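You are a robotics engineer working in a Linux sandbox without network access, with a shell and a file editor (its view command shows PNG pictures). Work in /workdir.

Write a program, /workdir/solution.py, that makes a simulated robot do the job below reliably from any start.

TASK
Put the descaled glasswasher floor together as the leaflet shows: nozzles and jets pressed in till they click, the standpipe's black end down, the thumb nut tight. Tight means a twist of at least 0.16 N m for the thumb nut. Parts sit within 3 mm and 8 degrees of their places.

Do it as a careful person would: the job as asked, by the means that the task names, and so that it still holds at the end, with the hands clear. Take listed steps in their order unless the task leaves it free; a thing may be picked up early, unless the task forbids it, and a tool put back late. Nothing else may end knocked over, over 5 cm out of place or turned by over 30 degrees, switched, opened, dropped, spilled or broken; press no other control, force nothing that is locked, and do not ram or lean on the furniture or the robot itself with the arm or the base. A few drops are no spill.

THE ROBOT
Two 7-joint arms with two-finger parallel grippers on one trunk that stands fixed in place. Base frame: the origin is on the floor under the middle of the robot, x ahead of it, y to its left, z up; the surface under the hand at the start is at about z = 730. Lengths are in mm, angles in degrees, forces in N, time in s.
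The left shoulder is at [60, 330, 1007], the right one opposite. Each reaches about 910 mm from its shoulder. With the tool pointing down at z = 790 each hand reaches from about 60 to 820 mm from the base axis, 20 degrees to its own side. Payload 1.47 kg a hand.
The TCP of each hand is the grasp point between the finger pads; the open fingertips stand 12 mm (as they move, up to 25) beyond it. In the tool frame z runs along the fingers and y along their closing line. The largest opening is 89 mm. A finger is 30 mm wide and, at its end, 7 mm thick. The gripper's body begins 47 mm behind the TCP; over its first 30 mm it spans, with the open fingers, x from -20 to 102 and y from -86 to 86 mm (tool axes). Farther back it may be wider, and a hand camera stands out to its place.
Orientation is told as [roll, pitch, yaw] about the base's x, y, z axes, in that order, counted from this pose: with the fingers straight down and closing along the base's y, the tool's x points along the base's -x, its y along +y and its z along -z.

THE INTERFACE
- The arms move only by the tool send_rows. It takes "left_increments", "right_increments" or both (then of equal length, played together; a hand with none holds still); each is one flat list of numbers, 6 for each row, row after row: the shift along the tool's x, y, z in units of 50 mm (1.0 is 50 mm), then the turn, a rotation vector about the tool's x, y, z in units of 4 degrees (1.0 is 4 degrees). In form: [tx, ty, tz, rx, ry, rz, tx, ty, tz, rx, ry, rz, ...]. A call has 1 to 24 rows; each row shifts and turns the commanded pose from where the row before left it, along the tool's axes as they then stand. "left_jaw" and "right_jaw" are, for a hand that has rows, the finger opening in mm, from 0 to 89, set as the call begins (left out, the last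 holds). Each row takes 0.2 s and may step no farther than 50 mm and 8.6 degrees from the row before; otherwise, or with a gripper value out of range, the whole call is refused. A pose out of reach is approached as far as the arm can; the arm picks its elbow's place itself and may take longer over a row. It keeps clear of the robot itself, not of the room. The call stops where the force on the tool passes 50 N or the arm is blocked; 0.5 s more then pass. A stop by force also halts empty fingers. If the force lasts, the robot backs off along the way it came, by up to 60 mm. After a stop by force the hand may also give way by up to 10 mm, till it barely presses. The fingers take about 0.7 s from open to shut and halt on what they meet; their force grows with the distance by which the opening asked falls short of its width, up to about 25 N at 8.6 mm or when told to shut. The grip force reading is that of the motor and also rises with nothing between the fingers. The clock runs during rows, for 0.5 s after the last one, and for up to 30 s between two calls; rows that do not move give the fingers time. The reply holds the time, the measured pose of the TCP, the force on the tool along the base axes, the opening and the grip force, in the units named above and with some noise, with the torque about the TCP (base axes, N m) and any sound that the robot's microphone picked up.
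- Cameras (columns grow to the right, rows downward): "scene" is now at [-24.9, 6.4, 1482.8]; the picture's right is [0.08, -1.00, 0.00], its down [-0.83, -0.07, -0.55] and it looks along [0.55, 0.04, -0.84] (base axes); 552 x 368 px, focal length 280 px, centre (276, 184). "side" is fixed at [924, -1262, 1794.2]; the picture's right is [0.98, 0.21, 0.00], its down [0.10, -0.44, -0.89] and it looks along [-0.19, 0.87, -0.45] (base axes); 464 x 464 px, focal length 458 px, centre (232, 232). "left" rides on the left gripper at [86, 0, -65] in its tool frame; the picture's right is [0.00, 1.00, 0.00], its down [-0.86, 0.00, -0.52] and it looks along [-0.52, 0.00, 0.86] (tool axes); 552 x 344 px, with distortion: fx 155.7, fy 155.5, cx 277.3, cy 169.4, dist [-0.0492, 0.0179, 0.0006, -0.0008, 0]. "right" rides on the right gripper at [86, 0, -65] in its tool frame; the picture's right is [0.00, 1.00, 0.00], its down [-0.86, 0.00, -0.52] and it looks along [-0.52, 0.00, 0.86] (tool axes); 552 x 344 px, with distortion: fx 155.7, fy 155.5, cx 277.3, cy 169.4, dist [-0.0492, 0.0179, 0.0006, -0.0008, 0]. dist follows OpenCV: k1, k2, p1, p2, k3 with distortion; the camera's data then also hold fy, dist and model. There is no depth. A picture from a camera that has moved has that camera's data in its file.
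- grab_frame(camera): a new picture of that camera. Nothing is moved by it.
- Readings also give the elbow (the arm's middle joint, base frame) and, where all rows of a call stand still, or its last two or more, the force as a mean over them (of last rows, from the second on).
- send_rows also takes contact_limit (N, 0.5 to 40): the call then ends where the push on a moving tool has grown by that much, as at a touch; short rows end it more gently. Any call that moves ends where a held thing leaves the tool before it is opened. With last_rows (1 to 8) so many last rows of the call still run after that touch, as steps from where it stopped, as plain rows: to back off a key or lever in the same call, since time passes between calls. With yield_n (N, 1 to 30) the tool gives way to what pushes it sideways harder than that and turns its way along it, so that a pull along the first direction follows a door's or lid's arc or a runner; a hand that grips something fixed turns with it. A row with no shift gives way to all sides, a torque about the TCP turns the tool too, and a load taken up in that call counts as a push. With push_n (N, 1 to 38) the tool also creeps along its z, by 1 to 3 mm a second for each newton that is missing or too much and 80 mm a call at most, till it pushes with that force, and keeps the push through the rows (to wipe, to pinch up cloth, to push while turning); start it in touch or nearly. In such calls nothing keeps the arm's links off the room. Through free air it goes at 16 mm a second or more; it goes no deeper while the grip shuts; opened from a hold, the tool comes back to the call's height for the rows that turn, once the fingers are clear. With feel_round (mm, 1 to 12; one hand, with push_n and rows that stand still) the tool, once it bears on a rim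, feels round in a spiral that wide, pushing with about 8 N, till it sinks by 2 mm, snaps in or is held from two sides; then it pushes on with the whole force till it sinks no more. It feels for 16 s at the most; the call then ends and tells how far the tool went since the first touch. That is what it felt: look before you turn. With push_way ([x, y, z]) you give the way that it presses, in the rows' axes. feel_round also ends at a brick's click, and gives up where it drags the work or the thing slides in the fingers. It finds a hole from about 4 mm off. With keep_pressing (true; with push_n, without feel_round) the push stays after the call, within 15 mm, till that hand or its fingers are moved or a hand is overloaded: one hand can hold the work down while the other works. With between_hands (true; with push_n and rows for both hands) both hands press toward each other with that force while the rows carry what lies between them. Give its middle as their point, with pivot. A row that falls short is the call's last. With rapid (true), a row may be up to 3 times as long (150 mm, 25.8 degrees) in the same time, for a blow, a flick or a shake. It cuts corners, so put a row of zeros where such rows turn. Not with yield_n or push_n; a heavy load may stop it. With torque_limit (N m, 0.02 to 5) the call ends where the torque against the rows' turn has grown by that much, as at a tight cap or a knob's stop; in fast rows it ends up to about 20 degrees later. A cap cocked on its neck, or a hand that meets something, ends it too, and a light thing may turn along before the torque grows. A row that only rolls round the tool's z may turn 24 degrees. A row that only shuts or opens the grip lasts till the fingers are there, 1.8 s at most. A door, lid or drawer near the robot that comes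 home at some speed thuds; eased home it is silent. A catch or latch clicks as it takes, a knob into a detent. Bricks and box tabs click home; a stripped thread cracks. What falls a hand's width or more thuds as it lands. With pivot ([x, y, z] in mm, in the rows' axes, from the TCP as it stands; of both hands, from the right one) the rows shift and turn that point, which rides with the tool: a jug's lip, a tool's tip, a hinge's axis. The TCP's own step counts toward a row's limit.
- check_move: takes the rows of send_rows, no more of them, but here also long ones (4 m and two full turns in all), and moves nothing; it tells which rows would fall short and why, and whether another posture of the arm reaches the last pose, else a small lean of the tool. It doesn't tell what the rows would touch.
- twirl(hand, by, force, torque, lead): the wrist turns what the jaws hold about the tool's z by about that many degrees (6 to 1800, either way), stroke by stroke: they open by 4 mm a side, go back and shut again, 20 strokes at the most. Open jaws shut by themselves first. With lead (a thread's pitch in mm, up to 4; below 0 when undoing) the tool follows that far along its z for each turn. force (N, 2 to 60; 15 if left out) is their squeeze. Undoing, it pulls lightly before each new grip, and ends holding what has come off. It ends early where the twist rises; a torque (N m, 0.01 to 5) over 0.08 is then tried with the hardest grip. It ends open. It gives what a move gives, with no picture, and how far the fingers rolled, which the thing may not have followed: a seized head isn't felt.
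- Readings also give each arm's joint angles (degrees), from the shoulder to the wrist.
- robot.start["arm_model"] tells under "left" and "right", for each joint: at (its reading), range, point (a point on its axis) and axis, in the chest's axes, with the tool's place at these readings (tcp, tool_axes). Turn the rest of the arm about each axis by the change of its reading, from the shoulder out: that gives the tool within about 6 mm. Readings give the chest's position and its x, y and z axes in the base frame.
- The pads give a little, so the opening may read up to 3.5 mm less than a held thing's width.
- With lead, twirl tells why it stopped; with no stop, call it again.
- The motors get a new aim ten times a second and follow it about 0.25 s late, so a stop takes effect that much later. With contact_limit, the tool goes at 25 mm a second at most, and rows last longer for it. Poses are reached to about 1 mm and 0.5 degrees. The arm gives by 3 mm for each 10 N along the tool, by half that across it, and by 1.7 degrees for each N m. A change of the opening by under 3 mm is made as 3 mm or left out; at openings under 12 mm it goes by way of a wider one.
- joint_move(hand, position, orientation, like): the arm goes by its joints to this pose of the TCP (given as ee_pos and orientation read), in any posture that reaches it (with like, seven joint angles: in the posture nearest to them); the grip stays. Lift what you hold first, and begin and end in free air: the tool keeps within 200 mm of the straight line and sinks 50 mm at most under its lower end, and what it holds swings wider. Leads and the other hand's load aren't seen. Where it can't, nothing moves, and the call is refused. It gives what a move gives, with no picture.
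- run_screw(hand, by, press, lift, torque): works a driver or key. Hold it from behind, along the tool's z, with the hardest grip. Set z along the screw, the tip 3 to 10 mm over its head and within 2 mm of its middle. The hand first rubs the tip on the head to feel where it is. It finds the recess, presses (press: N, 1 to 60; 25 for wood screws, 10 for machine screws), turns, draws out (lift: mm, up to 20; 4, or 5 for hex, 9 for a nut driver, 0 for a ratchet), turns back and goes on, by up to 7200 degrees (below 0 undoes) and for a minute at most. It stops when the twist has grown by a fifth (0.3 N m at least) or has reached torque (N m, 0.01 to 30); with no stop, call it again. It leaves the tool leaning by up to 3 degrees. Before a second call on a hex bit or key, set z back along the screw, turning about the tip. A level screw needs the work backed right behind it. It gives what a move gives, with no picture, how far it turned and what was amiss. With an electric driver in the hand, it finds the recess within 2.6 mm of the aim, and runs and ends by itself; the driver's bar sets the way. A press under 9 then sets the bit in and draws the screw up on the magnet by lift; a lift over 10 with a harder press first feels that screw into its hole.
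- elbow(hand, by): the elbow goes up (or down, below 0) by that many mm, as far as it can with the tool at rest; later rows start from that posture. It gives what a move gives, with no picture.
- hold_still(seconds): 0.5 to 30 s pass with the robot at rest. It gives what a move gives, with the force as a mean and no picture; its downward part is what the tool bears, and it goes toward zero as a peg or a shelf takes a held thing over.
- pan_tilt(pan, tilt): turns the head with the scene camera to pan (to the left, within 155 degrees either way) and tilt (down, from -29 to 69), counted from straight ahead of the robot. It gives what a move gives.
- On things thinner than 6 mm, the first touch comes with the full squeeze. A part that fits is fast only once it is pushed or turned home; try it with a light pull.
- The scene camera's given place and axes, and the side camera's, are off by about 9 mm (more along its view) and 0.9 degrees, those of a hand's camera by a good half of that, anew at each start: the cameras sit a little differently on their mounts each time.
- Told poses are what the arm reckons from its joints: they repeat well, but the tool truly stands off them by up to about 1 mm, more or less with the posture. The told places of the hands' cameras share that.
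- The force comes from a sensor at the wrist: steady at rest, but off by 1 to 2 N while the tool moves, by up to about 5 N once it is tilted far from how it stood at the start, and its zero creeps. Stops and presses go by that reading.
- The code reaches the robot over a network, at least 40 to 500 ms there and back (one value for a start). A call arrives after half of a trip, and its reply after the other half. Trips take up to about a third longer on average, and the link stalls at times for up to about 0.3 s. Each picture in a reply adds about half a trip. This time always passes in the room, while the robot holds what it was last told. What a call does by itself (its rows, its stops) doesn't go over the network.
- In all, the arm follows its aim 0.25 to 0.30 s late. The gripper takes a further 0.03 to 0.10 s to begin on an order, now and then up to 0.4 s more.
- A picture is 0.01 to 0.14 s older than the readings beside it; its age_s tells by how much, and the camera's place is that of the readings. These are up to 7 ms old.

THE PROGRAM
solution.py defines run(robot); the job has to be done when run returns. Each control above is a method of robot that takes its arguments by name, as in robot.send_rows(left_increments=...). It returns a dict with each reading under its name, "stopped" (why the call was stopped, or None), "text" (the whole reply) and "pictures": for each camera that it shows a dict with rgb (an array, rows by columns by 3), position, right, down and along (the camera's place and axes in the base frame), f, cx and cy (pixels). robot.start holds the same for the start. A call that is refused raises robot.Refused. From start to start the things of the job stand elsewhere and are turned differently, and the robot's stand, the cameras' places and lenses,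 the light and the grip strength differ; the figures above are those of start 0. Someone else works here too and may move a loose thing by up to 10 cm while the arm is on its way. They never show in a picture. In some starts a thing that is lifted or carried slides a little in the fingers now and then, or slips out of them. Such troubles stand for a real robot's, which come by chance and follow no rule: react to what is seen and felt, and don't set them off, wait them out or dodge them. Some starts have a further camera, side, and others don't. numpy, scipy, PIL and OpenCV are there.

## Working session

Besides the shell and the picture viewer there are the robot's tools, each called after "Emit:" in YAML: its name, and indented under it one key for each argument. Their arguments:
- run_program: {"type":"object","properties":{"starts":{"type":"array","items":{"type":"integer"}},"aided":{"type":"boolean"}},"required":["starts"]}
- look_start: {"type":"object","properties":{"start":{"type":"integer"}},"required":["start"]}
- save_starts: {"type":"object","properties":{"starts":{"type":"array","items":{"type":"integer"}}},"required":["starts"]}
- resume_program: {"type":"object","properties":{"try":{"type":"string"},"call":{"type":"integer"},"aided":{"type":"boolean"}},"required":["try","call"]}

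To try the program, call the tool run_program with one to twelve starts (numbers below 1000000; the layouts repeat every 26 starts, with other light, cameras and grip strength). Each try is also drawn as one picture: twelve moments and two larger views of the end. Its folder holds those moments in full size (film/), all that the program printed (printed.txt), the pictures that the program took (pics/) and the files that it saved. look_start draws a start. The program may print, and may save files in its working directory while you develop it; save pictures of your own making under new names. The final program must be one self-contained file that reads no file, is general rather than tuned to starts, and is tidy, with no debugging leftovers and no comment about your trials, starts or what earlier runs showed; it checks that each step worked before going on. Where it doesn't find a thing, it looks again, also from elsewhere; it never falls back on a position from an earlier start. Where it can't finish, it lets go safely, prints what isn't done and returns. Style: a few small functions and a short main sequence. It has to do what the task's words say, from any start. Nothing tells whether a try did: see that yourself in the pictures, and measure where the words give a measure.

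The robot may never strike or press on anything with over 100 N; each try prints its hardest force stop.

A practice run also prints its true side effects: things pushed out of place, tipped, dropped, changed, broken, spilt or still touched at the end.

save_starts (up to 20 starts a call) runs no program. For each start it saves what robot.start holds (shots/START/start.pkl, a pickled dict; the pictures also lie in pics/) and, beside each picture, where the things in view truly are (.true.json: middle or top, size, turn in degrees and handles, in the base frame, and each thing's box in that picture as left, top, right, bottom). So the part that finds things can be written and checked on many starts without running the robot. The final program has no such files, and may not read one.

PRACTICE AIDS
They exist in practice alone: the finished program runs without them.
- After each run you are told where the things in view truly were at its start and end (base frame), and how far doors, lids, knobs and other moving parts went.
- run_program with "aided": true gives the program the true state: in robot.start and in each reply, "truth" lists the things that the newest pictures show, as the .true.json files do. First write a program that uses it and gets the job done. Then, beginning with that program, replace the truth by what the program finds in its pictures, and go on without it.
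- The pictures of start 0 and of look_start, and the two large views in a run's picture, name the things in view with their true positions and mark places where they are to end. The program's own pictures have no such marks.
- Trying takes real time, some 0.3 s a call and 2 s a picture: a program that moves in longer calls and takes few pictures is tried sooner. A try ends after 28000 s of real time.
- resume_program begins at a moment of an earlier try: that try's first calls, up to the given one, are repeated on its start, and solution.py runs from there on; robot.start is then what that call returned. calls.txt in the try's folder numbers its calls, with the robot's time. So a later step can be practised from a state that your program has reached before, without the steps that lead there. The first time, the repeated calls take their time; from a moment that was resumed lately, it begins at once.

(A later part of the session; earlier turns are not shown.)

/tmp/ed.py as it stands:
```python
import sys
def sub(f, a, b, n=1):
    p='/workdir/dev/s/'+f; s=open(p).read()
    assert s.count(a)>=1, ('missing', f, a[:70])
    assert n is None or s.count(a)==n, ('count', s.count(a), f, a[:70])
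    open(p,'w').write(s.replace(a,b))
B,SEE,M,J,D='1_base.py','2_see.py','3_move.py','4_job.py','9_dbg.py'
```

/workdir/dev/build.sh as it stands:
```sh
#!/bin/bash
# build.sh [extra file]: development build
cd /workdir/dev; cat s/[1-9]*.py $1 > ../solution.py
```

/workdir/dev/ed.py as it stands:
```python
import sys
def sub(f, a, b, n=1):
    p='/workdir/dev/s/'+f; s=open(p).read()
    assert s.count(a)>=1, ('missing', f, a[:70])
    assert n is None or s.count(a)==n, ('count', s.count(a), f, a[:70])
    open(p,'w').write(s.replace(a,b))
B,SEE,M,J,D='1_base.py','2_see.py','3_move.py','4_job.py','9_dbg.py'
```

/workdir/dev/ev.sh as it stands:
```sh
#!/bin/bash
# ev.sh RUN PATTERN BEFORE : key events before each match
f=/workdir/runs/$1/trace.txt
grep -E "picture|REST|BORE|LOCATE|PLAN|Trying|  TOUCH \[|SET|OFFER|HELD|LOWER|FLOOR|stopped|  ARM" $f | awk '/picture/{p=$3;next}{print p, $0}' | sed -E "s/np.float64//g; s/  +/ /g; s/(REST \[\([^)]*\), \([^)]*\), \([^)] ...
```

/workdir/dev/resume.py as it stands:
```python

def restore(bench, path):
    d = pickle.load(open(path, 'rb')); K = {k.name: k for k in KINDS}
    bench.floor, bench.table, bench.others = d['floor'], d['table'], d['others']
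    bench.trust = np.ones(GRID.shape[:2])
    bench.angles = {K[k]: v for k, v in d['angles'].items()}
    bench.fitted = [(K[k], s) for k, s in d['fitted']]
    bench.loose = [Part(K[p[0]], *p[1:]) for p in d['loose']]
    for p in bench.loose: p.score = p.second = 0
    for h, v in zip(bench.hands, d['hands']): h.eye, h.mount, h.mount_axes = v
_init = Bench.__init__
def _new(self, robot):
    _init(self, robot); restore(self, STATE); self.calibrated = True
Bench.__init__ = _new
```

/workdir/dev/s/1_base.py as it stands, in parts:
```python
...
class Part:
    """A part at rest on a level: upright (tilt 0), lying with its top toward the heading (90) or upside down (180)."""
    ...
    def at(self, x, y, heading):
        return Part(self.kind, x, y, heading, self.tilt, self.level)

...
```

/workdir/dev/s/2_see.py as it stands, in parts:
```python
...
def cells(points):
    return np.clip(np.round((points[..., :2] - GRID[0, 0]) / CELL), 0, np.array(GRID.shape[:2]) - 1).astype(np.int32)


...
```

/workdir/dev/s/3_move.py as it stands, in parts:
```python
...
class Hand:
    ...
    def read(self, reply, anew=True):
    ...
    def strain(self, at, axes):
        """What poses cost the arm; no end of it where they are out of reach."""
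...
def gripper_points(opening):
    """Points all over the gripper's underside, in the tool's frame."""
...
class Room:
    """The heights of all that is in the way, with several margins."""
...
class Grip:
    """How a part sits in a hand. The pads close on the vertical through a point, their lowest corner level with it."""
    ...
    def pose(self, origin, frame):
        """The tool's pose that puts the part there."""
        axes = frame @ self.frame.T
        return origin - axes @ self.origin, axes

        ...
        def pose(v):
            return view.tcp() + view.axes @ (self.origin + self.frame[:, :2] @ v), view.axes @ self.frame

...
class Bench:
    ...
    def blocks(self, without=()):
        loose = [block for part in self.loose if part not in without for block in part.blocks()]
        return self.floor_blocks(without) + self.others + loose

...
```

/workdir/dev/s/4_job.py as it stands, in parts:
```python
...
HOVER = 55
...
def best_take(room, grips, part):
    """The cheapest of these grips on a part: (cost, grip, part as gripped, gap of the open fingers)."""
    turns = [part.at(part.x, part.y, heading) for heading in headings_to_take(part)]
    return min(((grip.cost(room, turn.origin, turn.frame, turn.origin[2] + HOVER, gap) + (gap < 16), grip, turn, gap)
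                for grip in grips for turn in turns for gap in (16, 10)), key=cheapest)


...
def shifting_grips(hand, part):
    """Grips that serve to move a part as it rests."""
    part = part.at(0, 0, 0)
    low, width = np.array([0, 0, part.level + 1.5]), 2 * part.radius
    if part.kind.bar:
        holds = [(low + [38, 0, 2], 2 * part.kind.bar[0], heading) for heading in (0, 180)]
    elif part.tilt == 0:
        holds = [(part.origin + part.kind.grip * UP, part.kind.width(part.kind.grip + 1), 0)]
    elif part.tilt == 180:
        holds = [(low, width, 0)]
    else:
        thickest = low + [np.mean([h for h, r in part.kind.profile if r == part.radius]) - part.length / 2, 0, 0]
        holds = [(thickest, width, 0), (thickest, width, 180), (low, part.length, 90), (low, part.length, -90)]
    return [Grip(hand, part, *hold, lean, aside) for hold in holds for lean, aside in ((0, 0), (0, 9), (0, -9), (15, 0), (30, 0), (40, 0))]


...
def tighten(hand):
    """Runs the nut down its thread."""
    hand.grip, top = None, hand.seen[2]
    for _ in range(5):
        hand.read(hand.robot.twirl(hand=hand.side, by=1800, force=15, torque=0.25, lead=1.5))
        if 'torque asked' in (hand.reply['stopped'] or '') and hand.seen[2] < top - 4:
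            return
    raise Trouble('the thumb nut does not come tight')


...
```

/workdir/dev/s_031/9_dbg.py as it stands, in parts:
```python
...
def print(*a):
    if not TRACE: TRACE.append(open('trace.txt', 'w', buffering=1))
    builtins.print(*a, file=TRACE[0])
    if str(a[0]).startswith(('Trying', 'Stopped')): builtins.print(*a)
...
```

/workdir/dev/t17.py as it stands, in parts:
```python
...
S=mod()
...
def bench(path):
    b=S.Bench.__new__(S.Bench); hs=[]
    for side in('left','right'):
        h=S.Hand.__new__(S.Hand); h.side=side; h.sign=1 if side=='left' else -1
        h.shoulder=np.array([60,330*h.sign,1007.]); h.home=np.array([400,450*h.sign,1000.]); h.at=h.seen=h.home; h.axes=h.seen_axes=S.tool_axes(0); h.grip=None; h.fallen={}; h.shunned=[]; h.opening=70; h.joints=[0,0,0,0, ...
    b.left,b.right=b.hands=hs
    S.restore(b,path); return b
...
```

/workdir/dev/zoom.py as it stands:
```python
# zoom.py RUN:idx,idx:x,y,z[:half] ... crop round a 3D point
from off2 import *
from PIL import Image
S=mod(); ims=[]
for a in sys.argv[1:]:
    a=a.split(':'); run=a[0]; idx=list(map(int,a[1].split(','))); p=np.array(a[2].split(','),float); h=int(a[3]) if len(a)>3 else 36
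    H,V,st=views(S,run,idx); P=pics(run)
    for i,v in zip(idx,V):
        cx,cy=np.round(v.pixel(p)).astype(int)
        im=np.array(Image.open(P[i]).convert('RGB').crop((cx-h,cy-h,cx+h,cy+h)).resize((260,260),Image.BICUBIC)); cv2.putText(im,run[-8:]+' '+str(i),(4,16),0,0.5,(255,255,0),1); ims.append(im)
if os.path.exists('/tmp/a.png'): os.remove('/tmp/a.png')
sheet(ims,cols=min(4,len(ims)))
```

View /workdir/runs/037_start68/film.png

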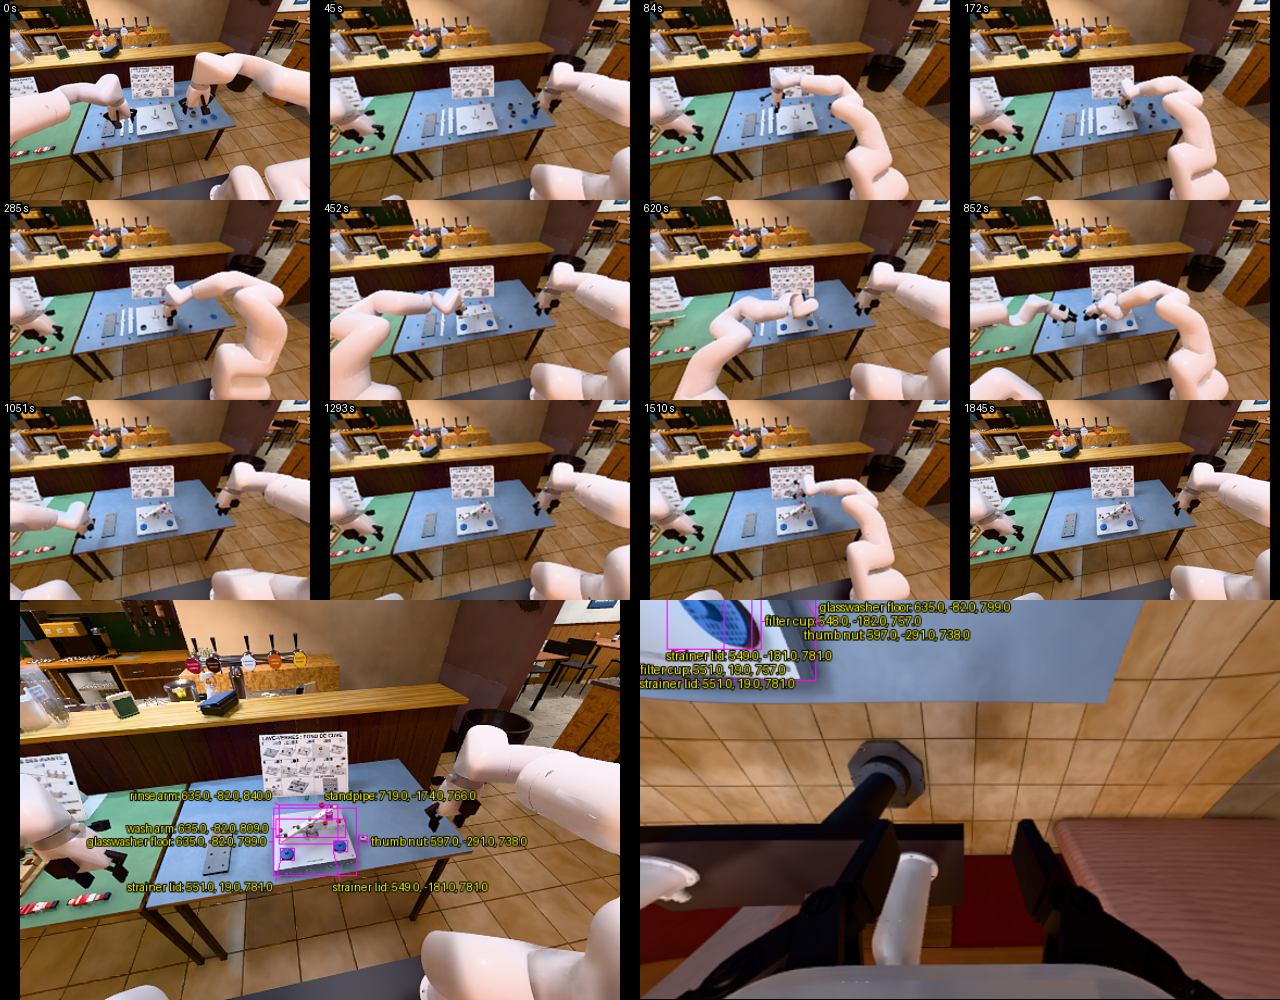

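```bash
cd /workdir/dev && cat > t41.py <<'EOF'
from t17 import *
b=bench('/workdir/runs/037_start68/state16.pkl'); print(b.floor,[(p.kind.name,p.x,p.y) for p in b.loose])
old=[p for p in b.loose if p.kind is S.JET][0]
room=S.Room(b.blocks(without=[old]))
for hd in (255,285,315,345,15,45,75):
  part=S.Part(S.JET,890.5,-99.7,hd,90)
  p0=part.at(0,0,0); low=np.array([0,0,p0.level+1.5]); th=low+[2.5,0,0]
  out=[]
  for lean in (40,50,60,70):
    gs=[S.Grip(b.right,p0,*hold,lean) for hold in [(th,14,0),(th,14,180),(low,20,90),(low,20,-90)]]
    c=S.best_take(room,gs,part); at,ax=c[1].pose(part.origin,part.frame)
    out.append('%.0f/%.0f'%(c[0],b.right.strain(at,ax)))
  print(hd,out)
EOF
python3 t41.py 2>&1 | tail -12
```

```text
[634.37 -82.83 269.15] [('thumb nut', np.float64(596.0), np.float64(-290.0)), ('washer', np.float64(836.0), np.float64(-164.0)), ('jet', np.float64(890.0), np.float64(-102.0))]
255 ['inf/inf', 'inf/inf', '86/4', '151/3']
285 ['inf/inf', '66/8', '113/21', '204/32']
315 ['inf/inf', 'inf/inf', '54/4', '103/3']
345 ['inf/inf', 'inf/inf', '84/5', '152/4']
15 ['inf/inf', '66/8', '115/20', '202/30']
45 ['inf/inf', 'inf/inf', '54/4', '111/3']
75 ['inf/inf', 'inf/inf', '86/4', '151/3']
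```

```bash
cd /workdir/dev && cat > t41.py <<'EOF'
from t17 import *
b=bench('/workdir/runs/037_start68/state16.pkl')
old=[p for p in b.loose if p.kind is S.JET][0]
room=S.Room(b.blocks(without=[old]))
part=S.Part(S.JET,890.5,-99.7,0,90)
p0=part.at(0,0,0); low=np.array([0,0,p0.level+1.5]); th=low+[2.5,0,0]
print(b.angles[S.RINSE])
for hd in range(-45,76,15):
  out=[]
  for lean in (40,44,48,52,56,60):
    gs=[S.Grip(b.right,p0,th,14,hd,lean,aside) for aside in (0,9,-9)]
    c=S.best_take(room,gs,part); at,ax=c[1].pose(part.origin,part.frame)
    out.append('%.0f/%.0f'%(c[0],b.right.strain(at,ax)))
  print(hd,out)
g=S.Grip(b.right,p0,th,14,15,50); at,ax=g.pose(part.origin,part.frame); pts=S.gripper_points(30); W=at+pts@ax.T
i,j=np.moveaxis(S.cells(W),-1,0); bad=W[:,2]<room.maps[0,i,j]
print(np.c_[pts[bad],W[bad],room.maps[0,i,j][bad]].round())
EOF
python3 t41.py 2>&1 | tail -22
```

```text
299.43695214073955
-45 ['inf/inf', 'inf/inf', 'inf/inf', 'inf/inf', 'inf/inf', 'inf/inf']
-30 ['inf/inf', 'inf/inf', 'inf/inf', 'inf/inf', 'inf/inf', 'inf/inf']
-15 ['inf/inf', 'inf/inf', 'inf/inf', 'inf/inf', '61/5', '84/5']
0 ['inf/inf', '33/5', '48/4', '54/4', '73/5', '91/7']
15 ['inf/inf', '43/5', '51/6', '72/9', '93/13', '107/18']
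30 ['inf/inf', '41/4', '48/4', '49/4', '65/5', '78/7']
45 ['inf/inf', 'inf/inf', 'inf/inf', 'inf/inf', '49/5', '50/5']
60 ['inf/inf', 'inf/inf', 'inf/inf', 'inf/inf', 'inf/inf', 'inf/inf']
75 ['inf/inf', 'inf/inf', 'inf/inf', 'inf/inf', 'inf/inf', 'inf/inf']
[[ -82.   37. -200.  695. -191.  825.  846.]
 [ -88.   19. -200.  687. -174.  820.  858.]
 [ -90.    0. -200.  681. -156.  819.  846.]
 [ -88.  -19. -200.  677. -138.  820.  846.]
 [-122.   26. -247.  633. -196.  824.  827.]]
```

```bash
cd /workdir/dev && cp -r s s_037 && python3 - <<'EOF'
from ed import *
sub(J,"""    return [Grip(hand, part, *hold, lean, aside) for hold in holds for lean, aside in ((0, 0), (0, 9), (0, -9), (15, 0), (30, 0), (40, 0))]
""","""    stances = [(0, 0, aside) for aside in (0, 9, -9)] + [(0, lean, 0) for lean in (15, 30, 40)]
    stances += [(skew, lean, 0) for skew in ((0, 15, -15) if part.tilt == 90 else [0]) for lean in (45, 55)]
    return [Grip(hand, part, point, width, heading + skew, lean, aside) for point, width, heading in holds for skew, lean, aside in stances]
""")
sub(J,"turn.origin[2] + HOVER, gap) + (gap < 16), grip, turn, gap)","turn.origin[2] + HOVER, gap) + (gap < 16) + 15 * (grip.lean > 40), grip, turn, gap)")
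sub(J,"""    hand.grip, top = None, hand.seen[2]
    for _ in range(5):
        hand.read(hand.robot.twirl(hand=hand.side, by=1800, force=15, torque=0.25, lead=1.5))
        if 'torque asked' in (hand.reply['stopped'] or '') and hand.seen[2] < top - 4:
            return
""","""    hand.grip, rolled = None, 0
    for _ in range(5):
        hand.read(hand.robot.twirl(hand=hand.side, by=1800, force=15, torque=0.25, lead=1.5))
        rolled += hand.reply['fingers rolled']
        if 'torque asked' in (hand.reply['stopped'] or '') and rolled > 1000:
            return
""")
EOF
cat res.sh; cat resume.py; cat x_pipe.py; grep -n "clock\|1141\|1285\|129[0-9]\.[0-9]" ../runs/037_start68/calls.txt | head; grep -n "Trying" -A4 ../runs/037_start68/trace.txt | head -14 | cut -c1-120; ls *.py | tr '\n' ' '
```

```text
#!/bin/bash
# res.sh RUNPREFIX N [extra]: build for resuming after N parts; prints the call number
d=$(ls -d /workdir/runs/$1* | head -1)
cd /workdir/dev; (cat s/[1-9]*.py resume.py; echo "STATE = '$d/state$2.pkl'"; [ -n "$3" ] && cat $3) > ../solution.py
python3 - $d $2 <<'P'
import sys,re
d,n=sys.argv[1],int(sys.argv[2]); clock=0
for l in open(d+'/trace.txt'):
    m=re.match(r'  \. [lr] ([\d.]+) ',l)
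    if m: clock=float(m[1])
    if (n==0 and l.startswith('STOCK')) or re.match(r'DONE .* %d clock'%n,l): break
print(d,'clock',clock)
P

def restore(bench, path):
    d = pickle.load(open(path, 'rb')); K = {k.name: k for k in KINDS}
    bench.floor, bench.table, bench.others = d['floor'], d['table'], d['others']
    bench.trust = np.ones(GRID.shape[:2])
    bench.angles = {K[k]: v for k, v in d['angles'].items()}
    bench.fitted = [(K[k], s) for k, s in d['fitted']]
    bench.loose = [Part(K[p[0]], *p[1:]) for p in d['loose']]
    for p in bench.loose: p.score = p.second = 0
    for h, v in zip(bench.hands, d['hands']): h.eye, h.mount, h.mount_axes = v
_init = Bench.__init__
def _new(self, robot):
    _init(self, robot); restore(self, STATE); self.calibrated = True
Bench.__init__ = _new


def run(robot):
    bench = Bench(robot)
    bench.survey(0)
    persist(bench, fit_next, PIPE)
649:649 1141.3 s joint_move
715:715 1292.6 s send_rows
716:716 1296.3 s send_rows
717:717 1297.6 s send_rows
718:718 1298.9 s send_rows
719:719 1299.3 s grab_frame
1118:Trying again: the jet is not where it was
1119-  . r 1161.3 [814.05 -82.66 845.8 ] h35 [ 23. -33.] F [-0.4 -0.3  0.6] w 30.5 J [-10, 62, 40, 72, -40, 19, -1] ez 1
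1120-  WAY 0 25 0
1121-  . r 1164.8 [ 400.05 -448.76 1025.  ] h-0 [-0. -0.] F [0.  0.5 0.4] w 30.5 J [-136, 39, 132, 128, -28, 80, 7] ez 1
1122-  . r 1165.9 [ 400.15 -449.26 1000.6 ] h0 [0. 0.] F [0.1 0.4 0.5] w 30.5 J [-137, 38, 130, 131, -28, 77, 7] ez 1257
--
1156:Trying again: the jet is out of reach
1157-  . r 1227.3 [799.45 -93.76 843.1 ] h-5 [ -3. -30.] F [-0.6  0.  -0.1] w 70.0 J [15, 53, 6, 68, -30, 34, 44] ez 114
1158-  WAY 0 25 0
1159-  . r 1230.8 [ 399.25 -450.06 1024.2 ] h-0 [ 0. -0.] F [-0.5  0.3  0. ] w 70.0 J [-22, -23, 2, 130, 1, 72, -20] ez 
1160-  . r 1231.9 [ 399.85 -450.26  999.3 ] h-0 [0. 0.] F [-0.1  0.6  0. ] w 70.0 J [-22, -22, 2, 133, 1, 69, -20] ez 12
--
1205:Trying again: the jet is out of reach
1206-  . r 1306.3 [812.45 -76.26 827.4 ] h-20 [-15. -42.] F [-0.9  0.1 -0.7] w 70.0 J [18, 59, 8, 63, -64, 38, 86] ez 11
base.py crop.py data.py ds.py ed.py ex1.py ex10.py ex11.py ex12.py ex13.py ex14.py ex15.py ex16.py ex17.py ex18.py ex19.py ex2.py ex20.py ex3.py ex4.py ex5.py ex6.py ex7.py ex8.py ex9.py exlib.py fit.py ho.py off.py off2.py recal.py resume.py sh.py sl.py sol_031.py st.py st2.py sv.py t1.py t10.py t11.py t12.py t13.py t14.py t15.py t16.py t17.py t18.py t19.py t2.py t20.py t21.py t22.py t23.py t24.py t25.py t26.py t27.py t28.py t29.py t3.py t30.py t31.py t32.py t33.py t34.py t35.py t36.py t37.py t38.py t39.py t4.py t40.py t41.py t5.py t6.py t7.py t8.py t9.py vt.py x_pipe.py x_tumble.py zoom.py 
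```

```bash
cd /workdir/dev && ./res.sh 037_start68 16; grep -n " 116[0-9]\.[0-9] s" ../runs/037_start68/calls.txt
```

```text
/workdir/runs/037_start68 clock 1141.3
657:657 1161.3 s send_rows
658:658 1164.8 s send_rows
659:659 1165.9 s send_rows
660:660 1169.9 s joint_move
```

Emit:
resume_program:
  try: "037_start68"
  call: 660

```text
start 68: the program ran to its end; ended at 1597 s after 155 calls; force stops 0; side effects: none; picture: runs/038_start68/film.png
truly, at the start (base frame, mm): glasswasher floor middle [635.0, -82.0, 799.0], turned -91.0 degrees; filter cup middle [620.0, -400.0, 750.0], turned 176.0 degrees; strainer lid middle [540.0, -464.0, 741.0], turned 154.0 degrees; filter cup middle [713.0, -414.0, 750.0], turned -13.0 degrees; strainer lid middle [570.0, -562.0, 741.0], turned 79.0 degrees; standpipe middle [749.0, -523.0, 759.0], turned 143.0 degrees; bearing bush middle [783.0, -268.0, 737.0], turned 85.0 degrees; wash arm middle [674.0, 118.0, 739.0], turned 1.0 degrees; spacer middle [515.0, -338.0, 737.0], turned 41.0 degrees; rinse arm middle [665.0, 183.0, 738.0], turned 0.0 degrees; thrust washer middle [836.0, -165.0, 734.0], turned 27.0 degrees; wash nozzle middle [654.0, 226.0, 740.0], turned 129.0 degrees; wash nozzle middle [491.0, 308.0, 740.0], turned -31.0 degrees; rinse jet middle [502.0, 129.0, 737.0], turned 136.0 degrees; rinse jet middle [564.0, 425.0, 737.0], turned -160.0 degrees; thumb nut middle [597.0, -291.0, 738.0], turned 87.0 degrees
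truly, at the end (base frame, mm): glasswasher floor middle [635.0, -82.0, 799.0], turned -91.0 degrees; filter cup middle [548.0, -182.0, 757.0], turned -169.0 degrees; strainer lid middle [549.0, -181.0, 781.0], turned -176.0 degrees; filter cup middle [551.0, 19.0, 757.0], turned 16.0 degrees; strainer lid middle [551.0, 19.0, 781.0], turned 139.0 degrees; standpipe middle [719.0, -174.0, 766.0], turned 178.0 degrees; bearing bush middle [635.0, -82.0, 792.0], turned 128.0 degrees; wash arm middle [635.0, -82.0, 809.0], turned -89.0 degrees; spacer middle [635.0, -82.0, 825.0], turned 59.0 degrees; rinse arm middle [635.0, -83.0, 840.0], turned -2.0 degrees; thrust washer middle [635.0, -83.0, 853.0], turned 58.0 degrees; wash nozzle middle [636.0, -142.0, 816.0], turned -143.0 degrees; wash nozzle middle [637.0, -197.0, 816.0], turned -154.0 degrees; wash nozzle middle [634.0, -22.0, 816.0], turned -62.0 degrees; rinse jet middle [523.0, -80.0, 847.0], turned -178.0 degrees; rinse jet middle [747.0, -86.0, 847.0], turned -175.0 degrees
```

```bash
cd /workdir/dev && grep -E "PLAN|LOCATE|SET|DONE|strokes|Trying" ../runs/038_start68/trace.txt | cut -c1-220; sed -n '/^PLAN jet/,/SET DOWN/p' ../runs/038_start68/trace.txt | head -14 | cut -c1-200
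```

```text
  LOCATE jet 90 [890.05 -99.98 257.26] [0.89] 730.0
PLANS [np.float64(inf), np.float64(inf), np.float64(65.2)]
PLAN jet 90 right lean 45 h 257 gap 16 46.9 None
  LOCATE jet 90 [ 890.22 -100.23  256.66] [0.89] 730.0
SET DOWN 680.0 130.0 240
  LOCATE jet 90 [679.84 131.44 239.53] [0.82] 730.0
PLANS [np.float64(3.1)]
PLAN jet 90 left lean 0 h 240 gap 16 0.9 (np.float64(2.2), 10, (55, 0), np.float64(389.43695214073955))
  LOCATE jet 90 [679.88 131.42 239.57] [0.9] 730.0
DONE jet 17 clock 1262.8 1315.9
  LOCATE washer 0 [ 835.8  -164.92    0.  ] [0.98] 730.0
PLANS [np.float64(5.3)]
PLAN washer 0 right lean 30 h 15 gap 16 0.1 (np.float64(5.3), 30, (0, 0), 45)
  LOCATE washer 0 [ 836.03 -164.75   -0.  ] [1.] 730.0
DONE washer 18 clock 1348.3 1386.2
  LOCATE thumb nut 0 [ 596.19 -290.97    0.  ] [0.87] 730.0
PLANS [np.float64(0.0)]
PLAN thumb nut 0 right lean 0 h 15 gap 16 0.0 (np.float64(0.0), 0, (0, 0), 30)
  LOCATE thumb nut 0 [ 596.39 -291.4     0.  ] [0.75] 730.0
  . r 1479.6 [633.85 -82.86 889.5 ] h-131 [ 0. -0.] F [ 0.   0.6 -0.1] w 47.2 J [33, 34, -13, 83, 8, 63, 149] ez 1219 ['fingers rolled: 1060.0', 'strokes: 7']
  . r 1541.4 [634.85 -82.56 885.4 ] h-142 [-0.  0.] F [0.  0.7 0. ] w 47.2 J [37, 36, -19, 81, 12, 64, 158] ez 1214 ['fingers rolled: 910.0', 'strokes: 6']
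  . r 1575.0 [634.45 -82.76 885.1 ] h29 [-0.  0.] F [0.  0.4 0.1] w 47.2 J [15, 35, 10, 82, -6, 63, -2] ez 1216 ['fingers rolled: 183.0', 'strokes: 4', 'stopped: the twist at the wrist rose to the torque asked for']
DONE thumb nut 19 clock 1348.3 1581.5
PLAN jet 90 right lean 45 h 257 gap 16 46.9 None
  WAY 0 0 0
  . r 1190.3 [882.55 -98.96 816.8 ] h2 [  2. -45.] F [-0.9  0.2  0.7] w 36.5 J [18, 72, -4, 46, -23, 19, 35] ez 1046 
  . r 1191.6 [ 882.85 -100.06  815.5 ] h2 [  2. -45.] F [-0.6 -0.2  0.1] w 36.5 J [18, 72, -4, 46, -23, 18, 35] ez 1045 
  . picture 2
  REST [139. 146. 160. 142. 151. 159. 181.  88.  89.  88.]
  LOCATE jet 90 [ 890.22 -100.23  256.66] [0.89] 730.0
  . r 1193.9 [ 882.95 -100.06  790.1 ] h2 [  1. -45.] F [-0.9  0.5  0.6] w 36.5 J [18, 76, -5, 44, -23, 17, 37] ez 1027 
  . r 1196.2 [ 883.05 -100.06  760.9 ] h2 [  1. -45.] F [-1.  -0.1  0.3] w 36.5 J [18, 81, -6, 38, -22, 17, 37] ez 998 
  . r 1197.7 [882.95 -99.96 760.5 ] h2 [  1. -45.] F [-0.8 -0.2  0. ] w 20.8 J [18, 81, -6, 38, -22, 17, 37] ez 998 
SET DOWN 680.0 130.0 240
PLAN jet 90 left lean 0 h 240 gap 16 0.9 (np.float64(2.2), 10, (55, 0), np.float64(389.43695214073955))
  WAY 0 0 0
  . l 1227.3 [688.57 146.96 809.9 ] h59 [-0.  0.] F [-0.4 -0.2 -0.1] w 22.8 J [6, 47, 14, 75, -11, 59, 81] ez 1169 
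```

```bash
cd /workdir/dev && ./ev.sh 037_start64 Trying 5; echo; ./ev.sh 037_start71 Trying 6; echo; ./ev.sh 037_start65 Trying 3
```

```text
56 LOCATE rinse arm 0 [543.2 354.45 0.41] [0.83] 730.0
56 PLANS [(37.7), (13.8), (inf)]
56 PLAN rinse arm 0 left lean 0 h 0 gap 16 2.0 None
57 LOCATE rinse arm 0 [542.57 354.67 0.4 ] [0.99] 730.0
57 . l 671.7 [589.91 355.22 771.2 ] h0 [-0. -0.] F [-1. 0.3 0.9] w 35.6 ["stopped in row 6 (left hand): TOUCH
57 Trying again: the fingers met something at the rinse arm

18 LOCATE filter cup 0 [ 574.74 -348.07 -0. ] [0.82] 730.0
19 HELD filter cup [1.38 0.41] [0.3]
19 FLOOR [-0.04 -0.01 -0.02] [0.93]
19 . r 162.1 [ 511.28 -194.04 796.1 ] h15 [-0. -0.] F [ 0.2 0. -0.3] w 46.5 ["stopped in row 8 (right hand): TOUCH
19 LOWER [0.02 0.44 6.1 ] [ 0.2 0. -0.3]
20 LOCATE filter cup 0 [ 828.95 -293.44 0. ] [0.06] 730.0
20 Trying again: the filter cup is not where it was
--
72 LOCATE jet 90 [523.2 366.41 45.93] [0.9] 730.0
72 PLANS [(4.2)]
72 PLAN jet 90 left lean 0 h 46 gap 16 3.1 ((1.1), 10, (112, 0), (390.6234135461254))
73 REST [24. 28. 6. 6. 6. 87. 30. 29. 30. 87.]
73 LOCATE jet 90 [523.25 366.77 47.03] [0.85] 730.0
73 . l 837.0 [587.82 223.4 813.6 ] h25 [-32. 0.] F [-0.2 -0.1 -1. ] w 0.0 ['stopped in row 24 (left hand): the held thing left the tool
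73 Trying again: the jet slipped out of the fingers
--
83 LOCATE jet 180 [508.99 224.88 -16.55] [0.65] 730.0
83 PLANS [(1.1)]
83 PLAN jet 180 left lean 0 h 345 gap 16 0.0 ((1.1), 10, (112, 0), (390.6234135461254))
84 REST [18. 19. 27. 50. 35. 26. 26. 48. 37. 28.]
84 BORE 1.01
84 LOCATE jet 180 [507.36 226.01 3.28] [0.61] 730.0
84 Trying again: the fingers missed the jet
--
100 LOCATE jet 90 [710.94 228.2 18.74] [0.85] 730.0
100 PLANS [(10.9)]
100 PLAN jet 90 left lean 0 h 19 gap 10 8.7 ((2.2), 10, (-55, 0), (392.4830830365932))
101 REST [29. 31. 13. 13. 43. 43. 38. 38. 44. 31.]
101 LOCATE jet 90 [710.75 228.74 18.86] [0.73] 730.0
101 . l 1083.1 [606.92 188.1 816.9 ] h1 [-29. 0.] F [-0.3 -0.5 -0.6] w 0.0 ['stopped in row 24 (left hand): the held thing left the tool
101 Trying again: the jet slipped out of the fingers

38 PLAN wash arm 0 right lean 0 h 351 gap 16 0.3 ((1.1), 0, (0, 0), 60)
39 LOCATE wash arm 0 [584.6 55.71 171.34] [0.82] 730.0
39 . r 415.9 [584.41 55.12 782.3 ] h-9 [-0. 0.] F [-0.1 0.3 -1. ] w 9.3 ['stopped in row 2 (right hand): the held thing left the tool
39 Trying again: the wash arm slipped out of the fingers
--
81 REST [37. 40. 18. 17. 18. 52. 38. 39. 38. 57.]
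81 LOCATE jet 90 [625.64 174.16 56.21] [0.81] 730.0
81 . l 992.3 [618.5 147.38 815.1 ] h6 [-27. -0.] F [-0.5 0.7 0.3] w 0.0 ['stopped in row 20 (left hand): the held thing left the tool
81 Trying again: the jet slipped out of the fingers
```

```bash
cd /workdir/runs && for r in 02[89]* 03[0137]*; do f=$r/trace.txt; [ -f $f ] || f=$r/printed.txt; grep -B2 "slipped out" $f | grep -v "^--" | sed -E "s/ J \[[^]]*\] ez [0-9]+//; s/; the commanded pose.*//; s/  +/ /g" | cut -c1-130 | paste - - - | sed "s/^/$r /; s/Trying again://; s/slipped out of the fingers//; s/stopped in//; s/(left hand): the held.*\t/ /; s/(right hand): the held.*\t/ /"| cut -c1-230; done; sed -n '/LOCATE rinse arm 0 \[542.57/,/LOCATE rinse/p' 037_start64/trace.txt | head -6 | cut -c1-170; grep RACK 037_start64/trace.txt; grep -A5 "LOCATE rinse arm" 037_start64/trace.txt | grep -E "LOCATE|PLAN " | head
```

```text
028_start1  WAY 0 175 0	 . r 332.1 [631.8 -28.8 894.9] h31 [ 5. -8.] F [-0.2 0.3 0.3] w 0.0 [' row 6   the strainer lid 
029_start32  . l 1174.2 [479.4 209.8 817.3] h-15 [ -3. -10.] F [-1.1 0.2 0.2] w 17.6 	 . l 1176.4 [500.9 3.9 946. ] h21 [ 4. -9.] F [-0.8 -0.3 0. ] w 0.0 ['heard: thud', ' row 6   the nozzle 
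030_start17  . l 1000.5 [399.87 450.19 999.9 ] h0 [ 0. -0.] F [ 0.4 -0.6 -0.1] w 30.8 	 . r 1003.0 [620.01 123.42 903.7 ] h-4 [ 45. -11.] F [0.8 0.5 1.6] w 0.0 	 the jet 
030_start32  WAY 0 0 0	 . r 1114.8 [501.42 4.01 919.1 ] h41 [ 7. -8.] F [-0.1 0. 0.5] w 0.0 [' row 9   the jet 
033_start53  WAY 0 75 0	 . l 893.3 [615.37 155.71 901.4 ] h-25 [-0. -0.] F [-0.6 -0.9 1. ] w 0.0 [' row 6   the rinse arm 
033_start60  WAY 0 25 0	 . r 1158.7 [ 681.07 -113.16 858.3 ] h17 [ 3. -9.] F [-0.5 0.1 -0.2] w 0.0 [' row 6   the washer 
033_start74  WAY 50 50 0	 . l 459.5 [557.98 157.66 807.9 ] h-7 [-0. 0.] F [ 0.6 -0.1 -0.1] w 16.0 [' row 2   the wash arm 
033_start74  WAY 50 50 0	 . r 569.5 [555.67 154.53 810. ] h-7 [ -1. -10.] F [ 0.9 0.7 -1.2] w 39.2 	 the wash arm 
037_start65  WAY 25 50 0	 . r 415.9 [584.41 55.12 782.3 ] h-9 [-0. 0.] F [-0.1 0.3 -1. ] w 9.3 [' row 2   the wash arm 
037_start65  . l 987.8 [615. 158.88 781.1 ] h-124 [-0. 0.] F [-0.2 -0.2 -0.4] w 6.9 	 . l 992.3 [618.5 147.38 815.1 ] h6 [-27. -0.] F [-0.5 0.7 0.3] w 0.0 [' row 20   the jet 
037_start71  WAY 0 0 0	 . l 837.0 [587.82 223.4 813.6 ] h25 [-32. 0.] F [-0.2 -0.1 -1. ] w 0.0 [' row 24   the jet 
037_start71  . l 1077.8 [693.62 223.4 781. ] h-161 [-0. -0.] F [-0.4 -0.2 -0.8] w 7.3 	 . l 1083.1 [606.92 188.1 816.9 ] h1 [-29. 0.] F [-0.3 -0.5 -0.6] w 0.0 [' row 24   the jet 
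  LOCATE rinse arm 0 [542.57 354.67   0.4 ] [0.99] 730.0
  . l 669.8 [590.01 355.52 788.5 ] h1 [-0. -0.] F [-1.   0.  -0.2] w 35.6 J [-31, 29, 30, 113, -21, 42, 12] ez 1239 
  . l 671.7 [589.91 355.22 771.2 ] h0 [-0. -0.] F [-1.   0.3  0.9] w 35.6 J [-30, 31, 29, 113, -23, 40, 13] ez 1232 ["stopped in row 6 (left hand): the force on the tool 
Trying again: the fingers met something at the rinse arm
  . l 674.0 [589.61 355.62 811.4 ] h0 [-0. -0.] F [-0.7  0.1  0. ] w 35.6 J [-32, 26, 31, 113, -19, 44, 10] ez 1248 
  WAY 0 0 0
RACK [560. 436.   0.] 0.64
RACK [560. 436.   0.] 0.58
  LOCATE rinse arm 0 [543.2  354.45   0.41] [0.83] 730.0
PLAN rinse arm 0 left lean 0 h 0 gap 16 2.0 None
  LOCATE rinse arm 0 [542.57 354.67   0.4 ] [0.99] 730.0
  LOCATE rinse arm 0 [611.39 319.47 178.97] [0.83] 730.0
PLAN rinse arm 0 left lean 0 h 359 gap 16 0.0 (np.float64(0.6), 0, (0, 0), 310)
  LOCATE rinse arm 0 [610.78 319.54 178.95] [0.97] 730.0
```

```bash
cd /workdir/dev && sed -n '/LOCATE jet 180 \[507.36/,/DONE/p' ../runs/037_start71/trace.txt | grep -v "WAY" | sed -E "s/ J \[[^]]*\] ez [0-9]+//" | awk 'NR<8 || /picture|LOCATE|REST|BORE|STOCK|PLAN /' | cut -c1-150 | head -40; python3 zoom.py 037_start71:83,84:508,225,740:30 2>&1 | tail -2
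```

```text
  LOCATE jet 180 [507.36 226.01   3.28] [0.61] 730.0
  . l 903.9 [506.82 225.8  797.1 ] h-15 [0. 0.] F [-0.1 -0.2 -1. ] w 22.4 
  . l 905.8 [507.22 225.7  767.3 ] h-15 [0. 0.] F [ 0.  -0.2 -0.9] w 22.4 
  . l 907.0 [507.12 225.9  768.  ] h-15 [0. 0.] F [-1.3  0.2  1.1] w 0.0 
  . l 908.3 [507.12 225.9  768.  ] h-15 [0. 0.] F [-0.4 -0.2 -0.9] w 16.8 
Trying again: the fingers missed the jet
  . l 910.6 [507.12 226.2  807.8 ] h-15 [0. 0.] F [-0.4 -0.1 -0.9] w 16.8 
  . picture 85
  . picture 86
  . picture 87
  . picture 88
  . picture 89
  . picture 90
  . picture 91
  . picture 92
  . picture 93
  . picture 94
STOCK 5 of 5 washer(502,-454) 0.80/0.00 nut(718,-532) 0.62/0.11 jet(514,224) 0.39/0.12 jet(716,230) 0.38/0.12 jet(886,306) 0.34/0.12
  . picture 95
  REST [23. 24. 25. 26. 43.  2.  2. 41. 32. 27.]
  LOCATE jet 90 [517.51 222.43 160.83] [0.85] 730.0
PLAN jet 90 left lean 0 h 161 gap 16 0.0 (np.float64(1.1), 10, (112, 0), np.float64(390.6234135461254))
  . picture 96
  REST [27. 30. 33. 34. 49.  4.  4.  6. 42. 35.]
  LOCATE jet 90 [517.08 222.56 160.12] [0.89] 730.0
  . picture 97
  . picture 98
  . picture 99
```

View /tmp/a.png

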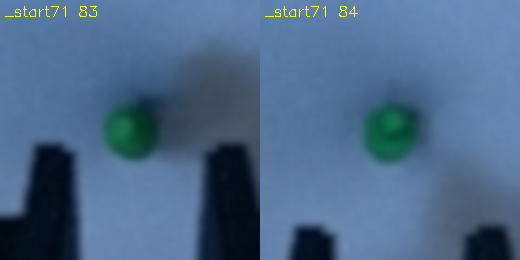

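```bash
cd /workdir/dev && ./build.sh
```

```text
(no output)
```

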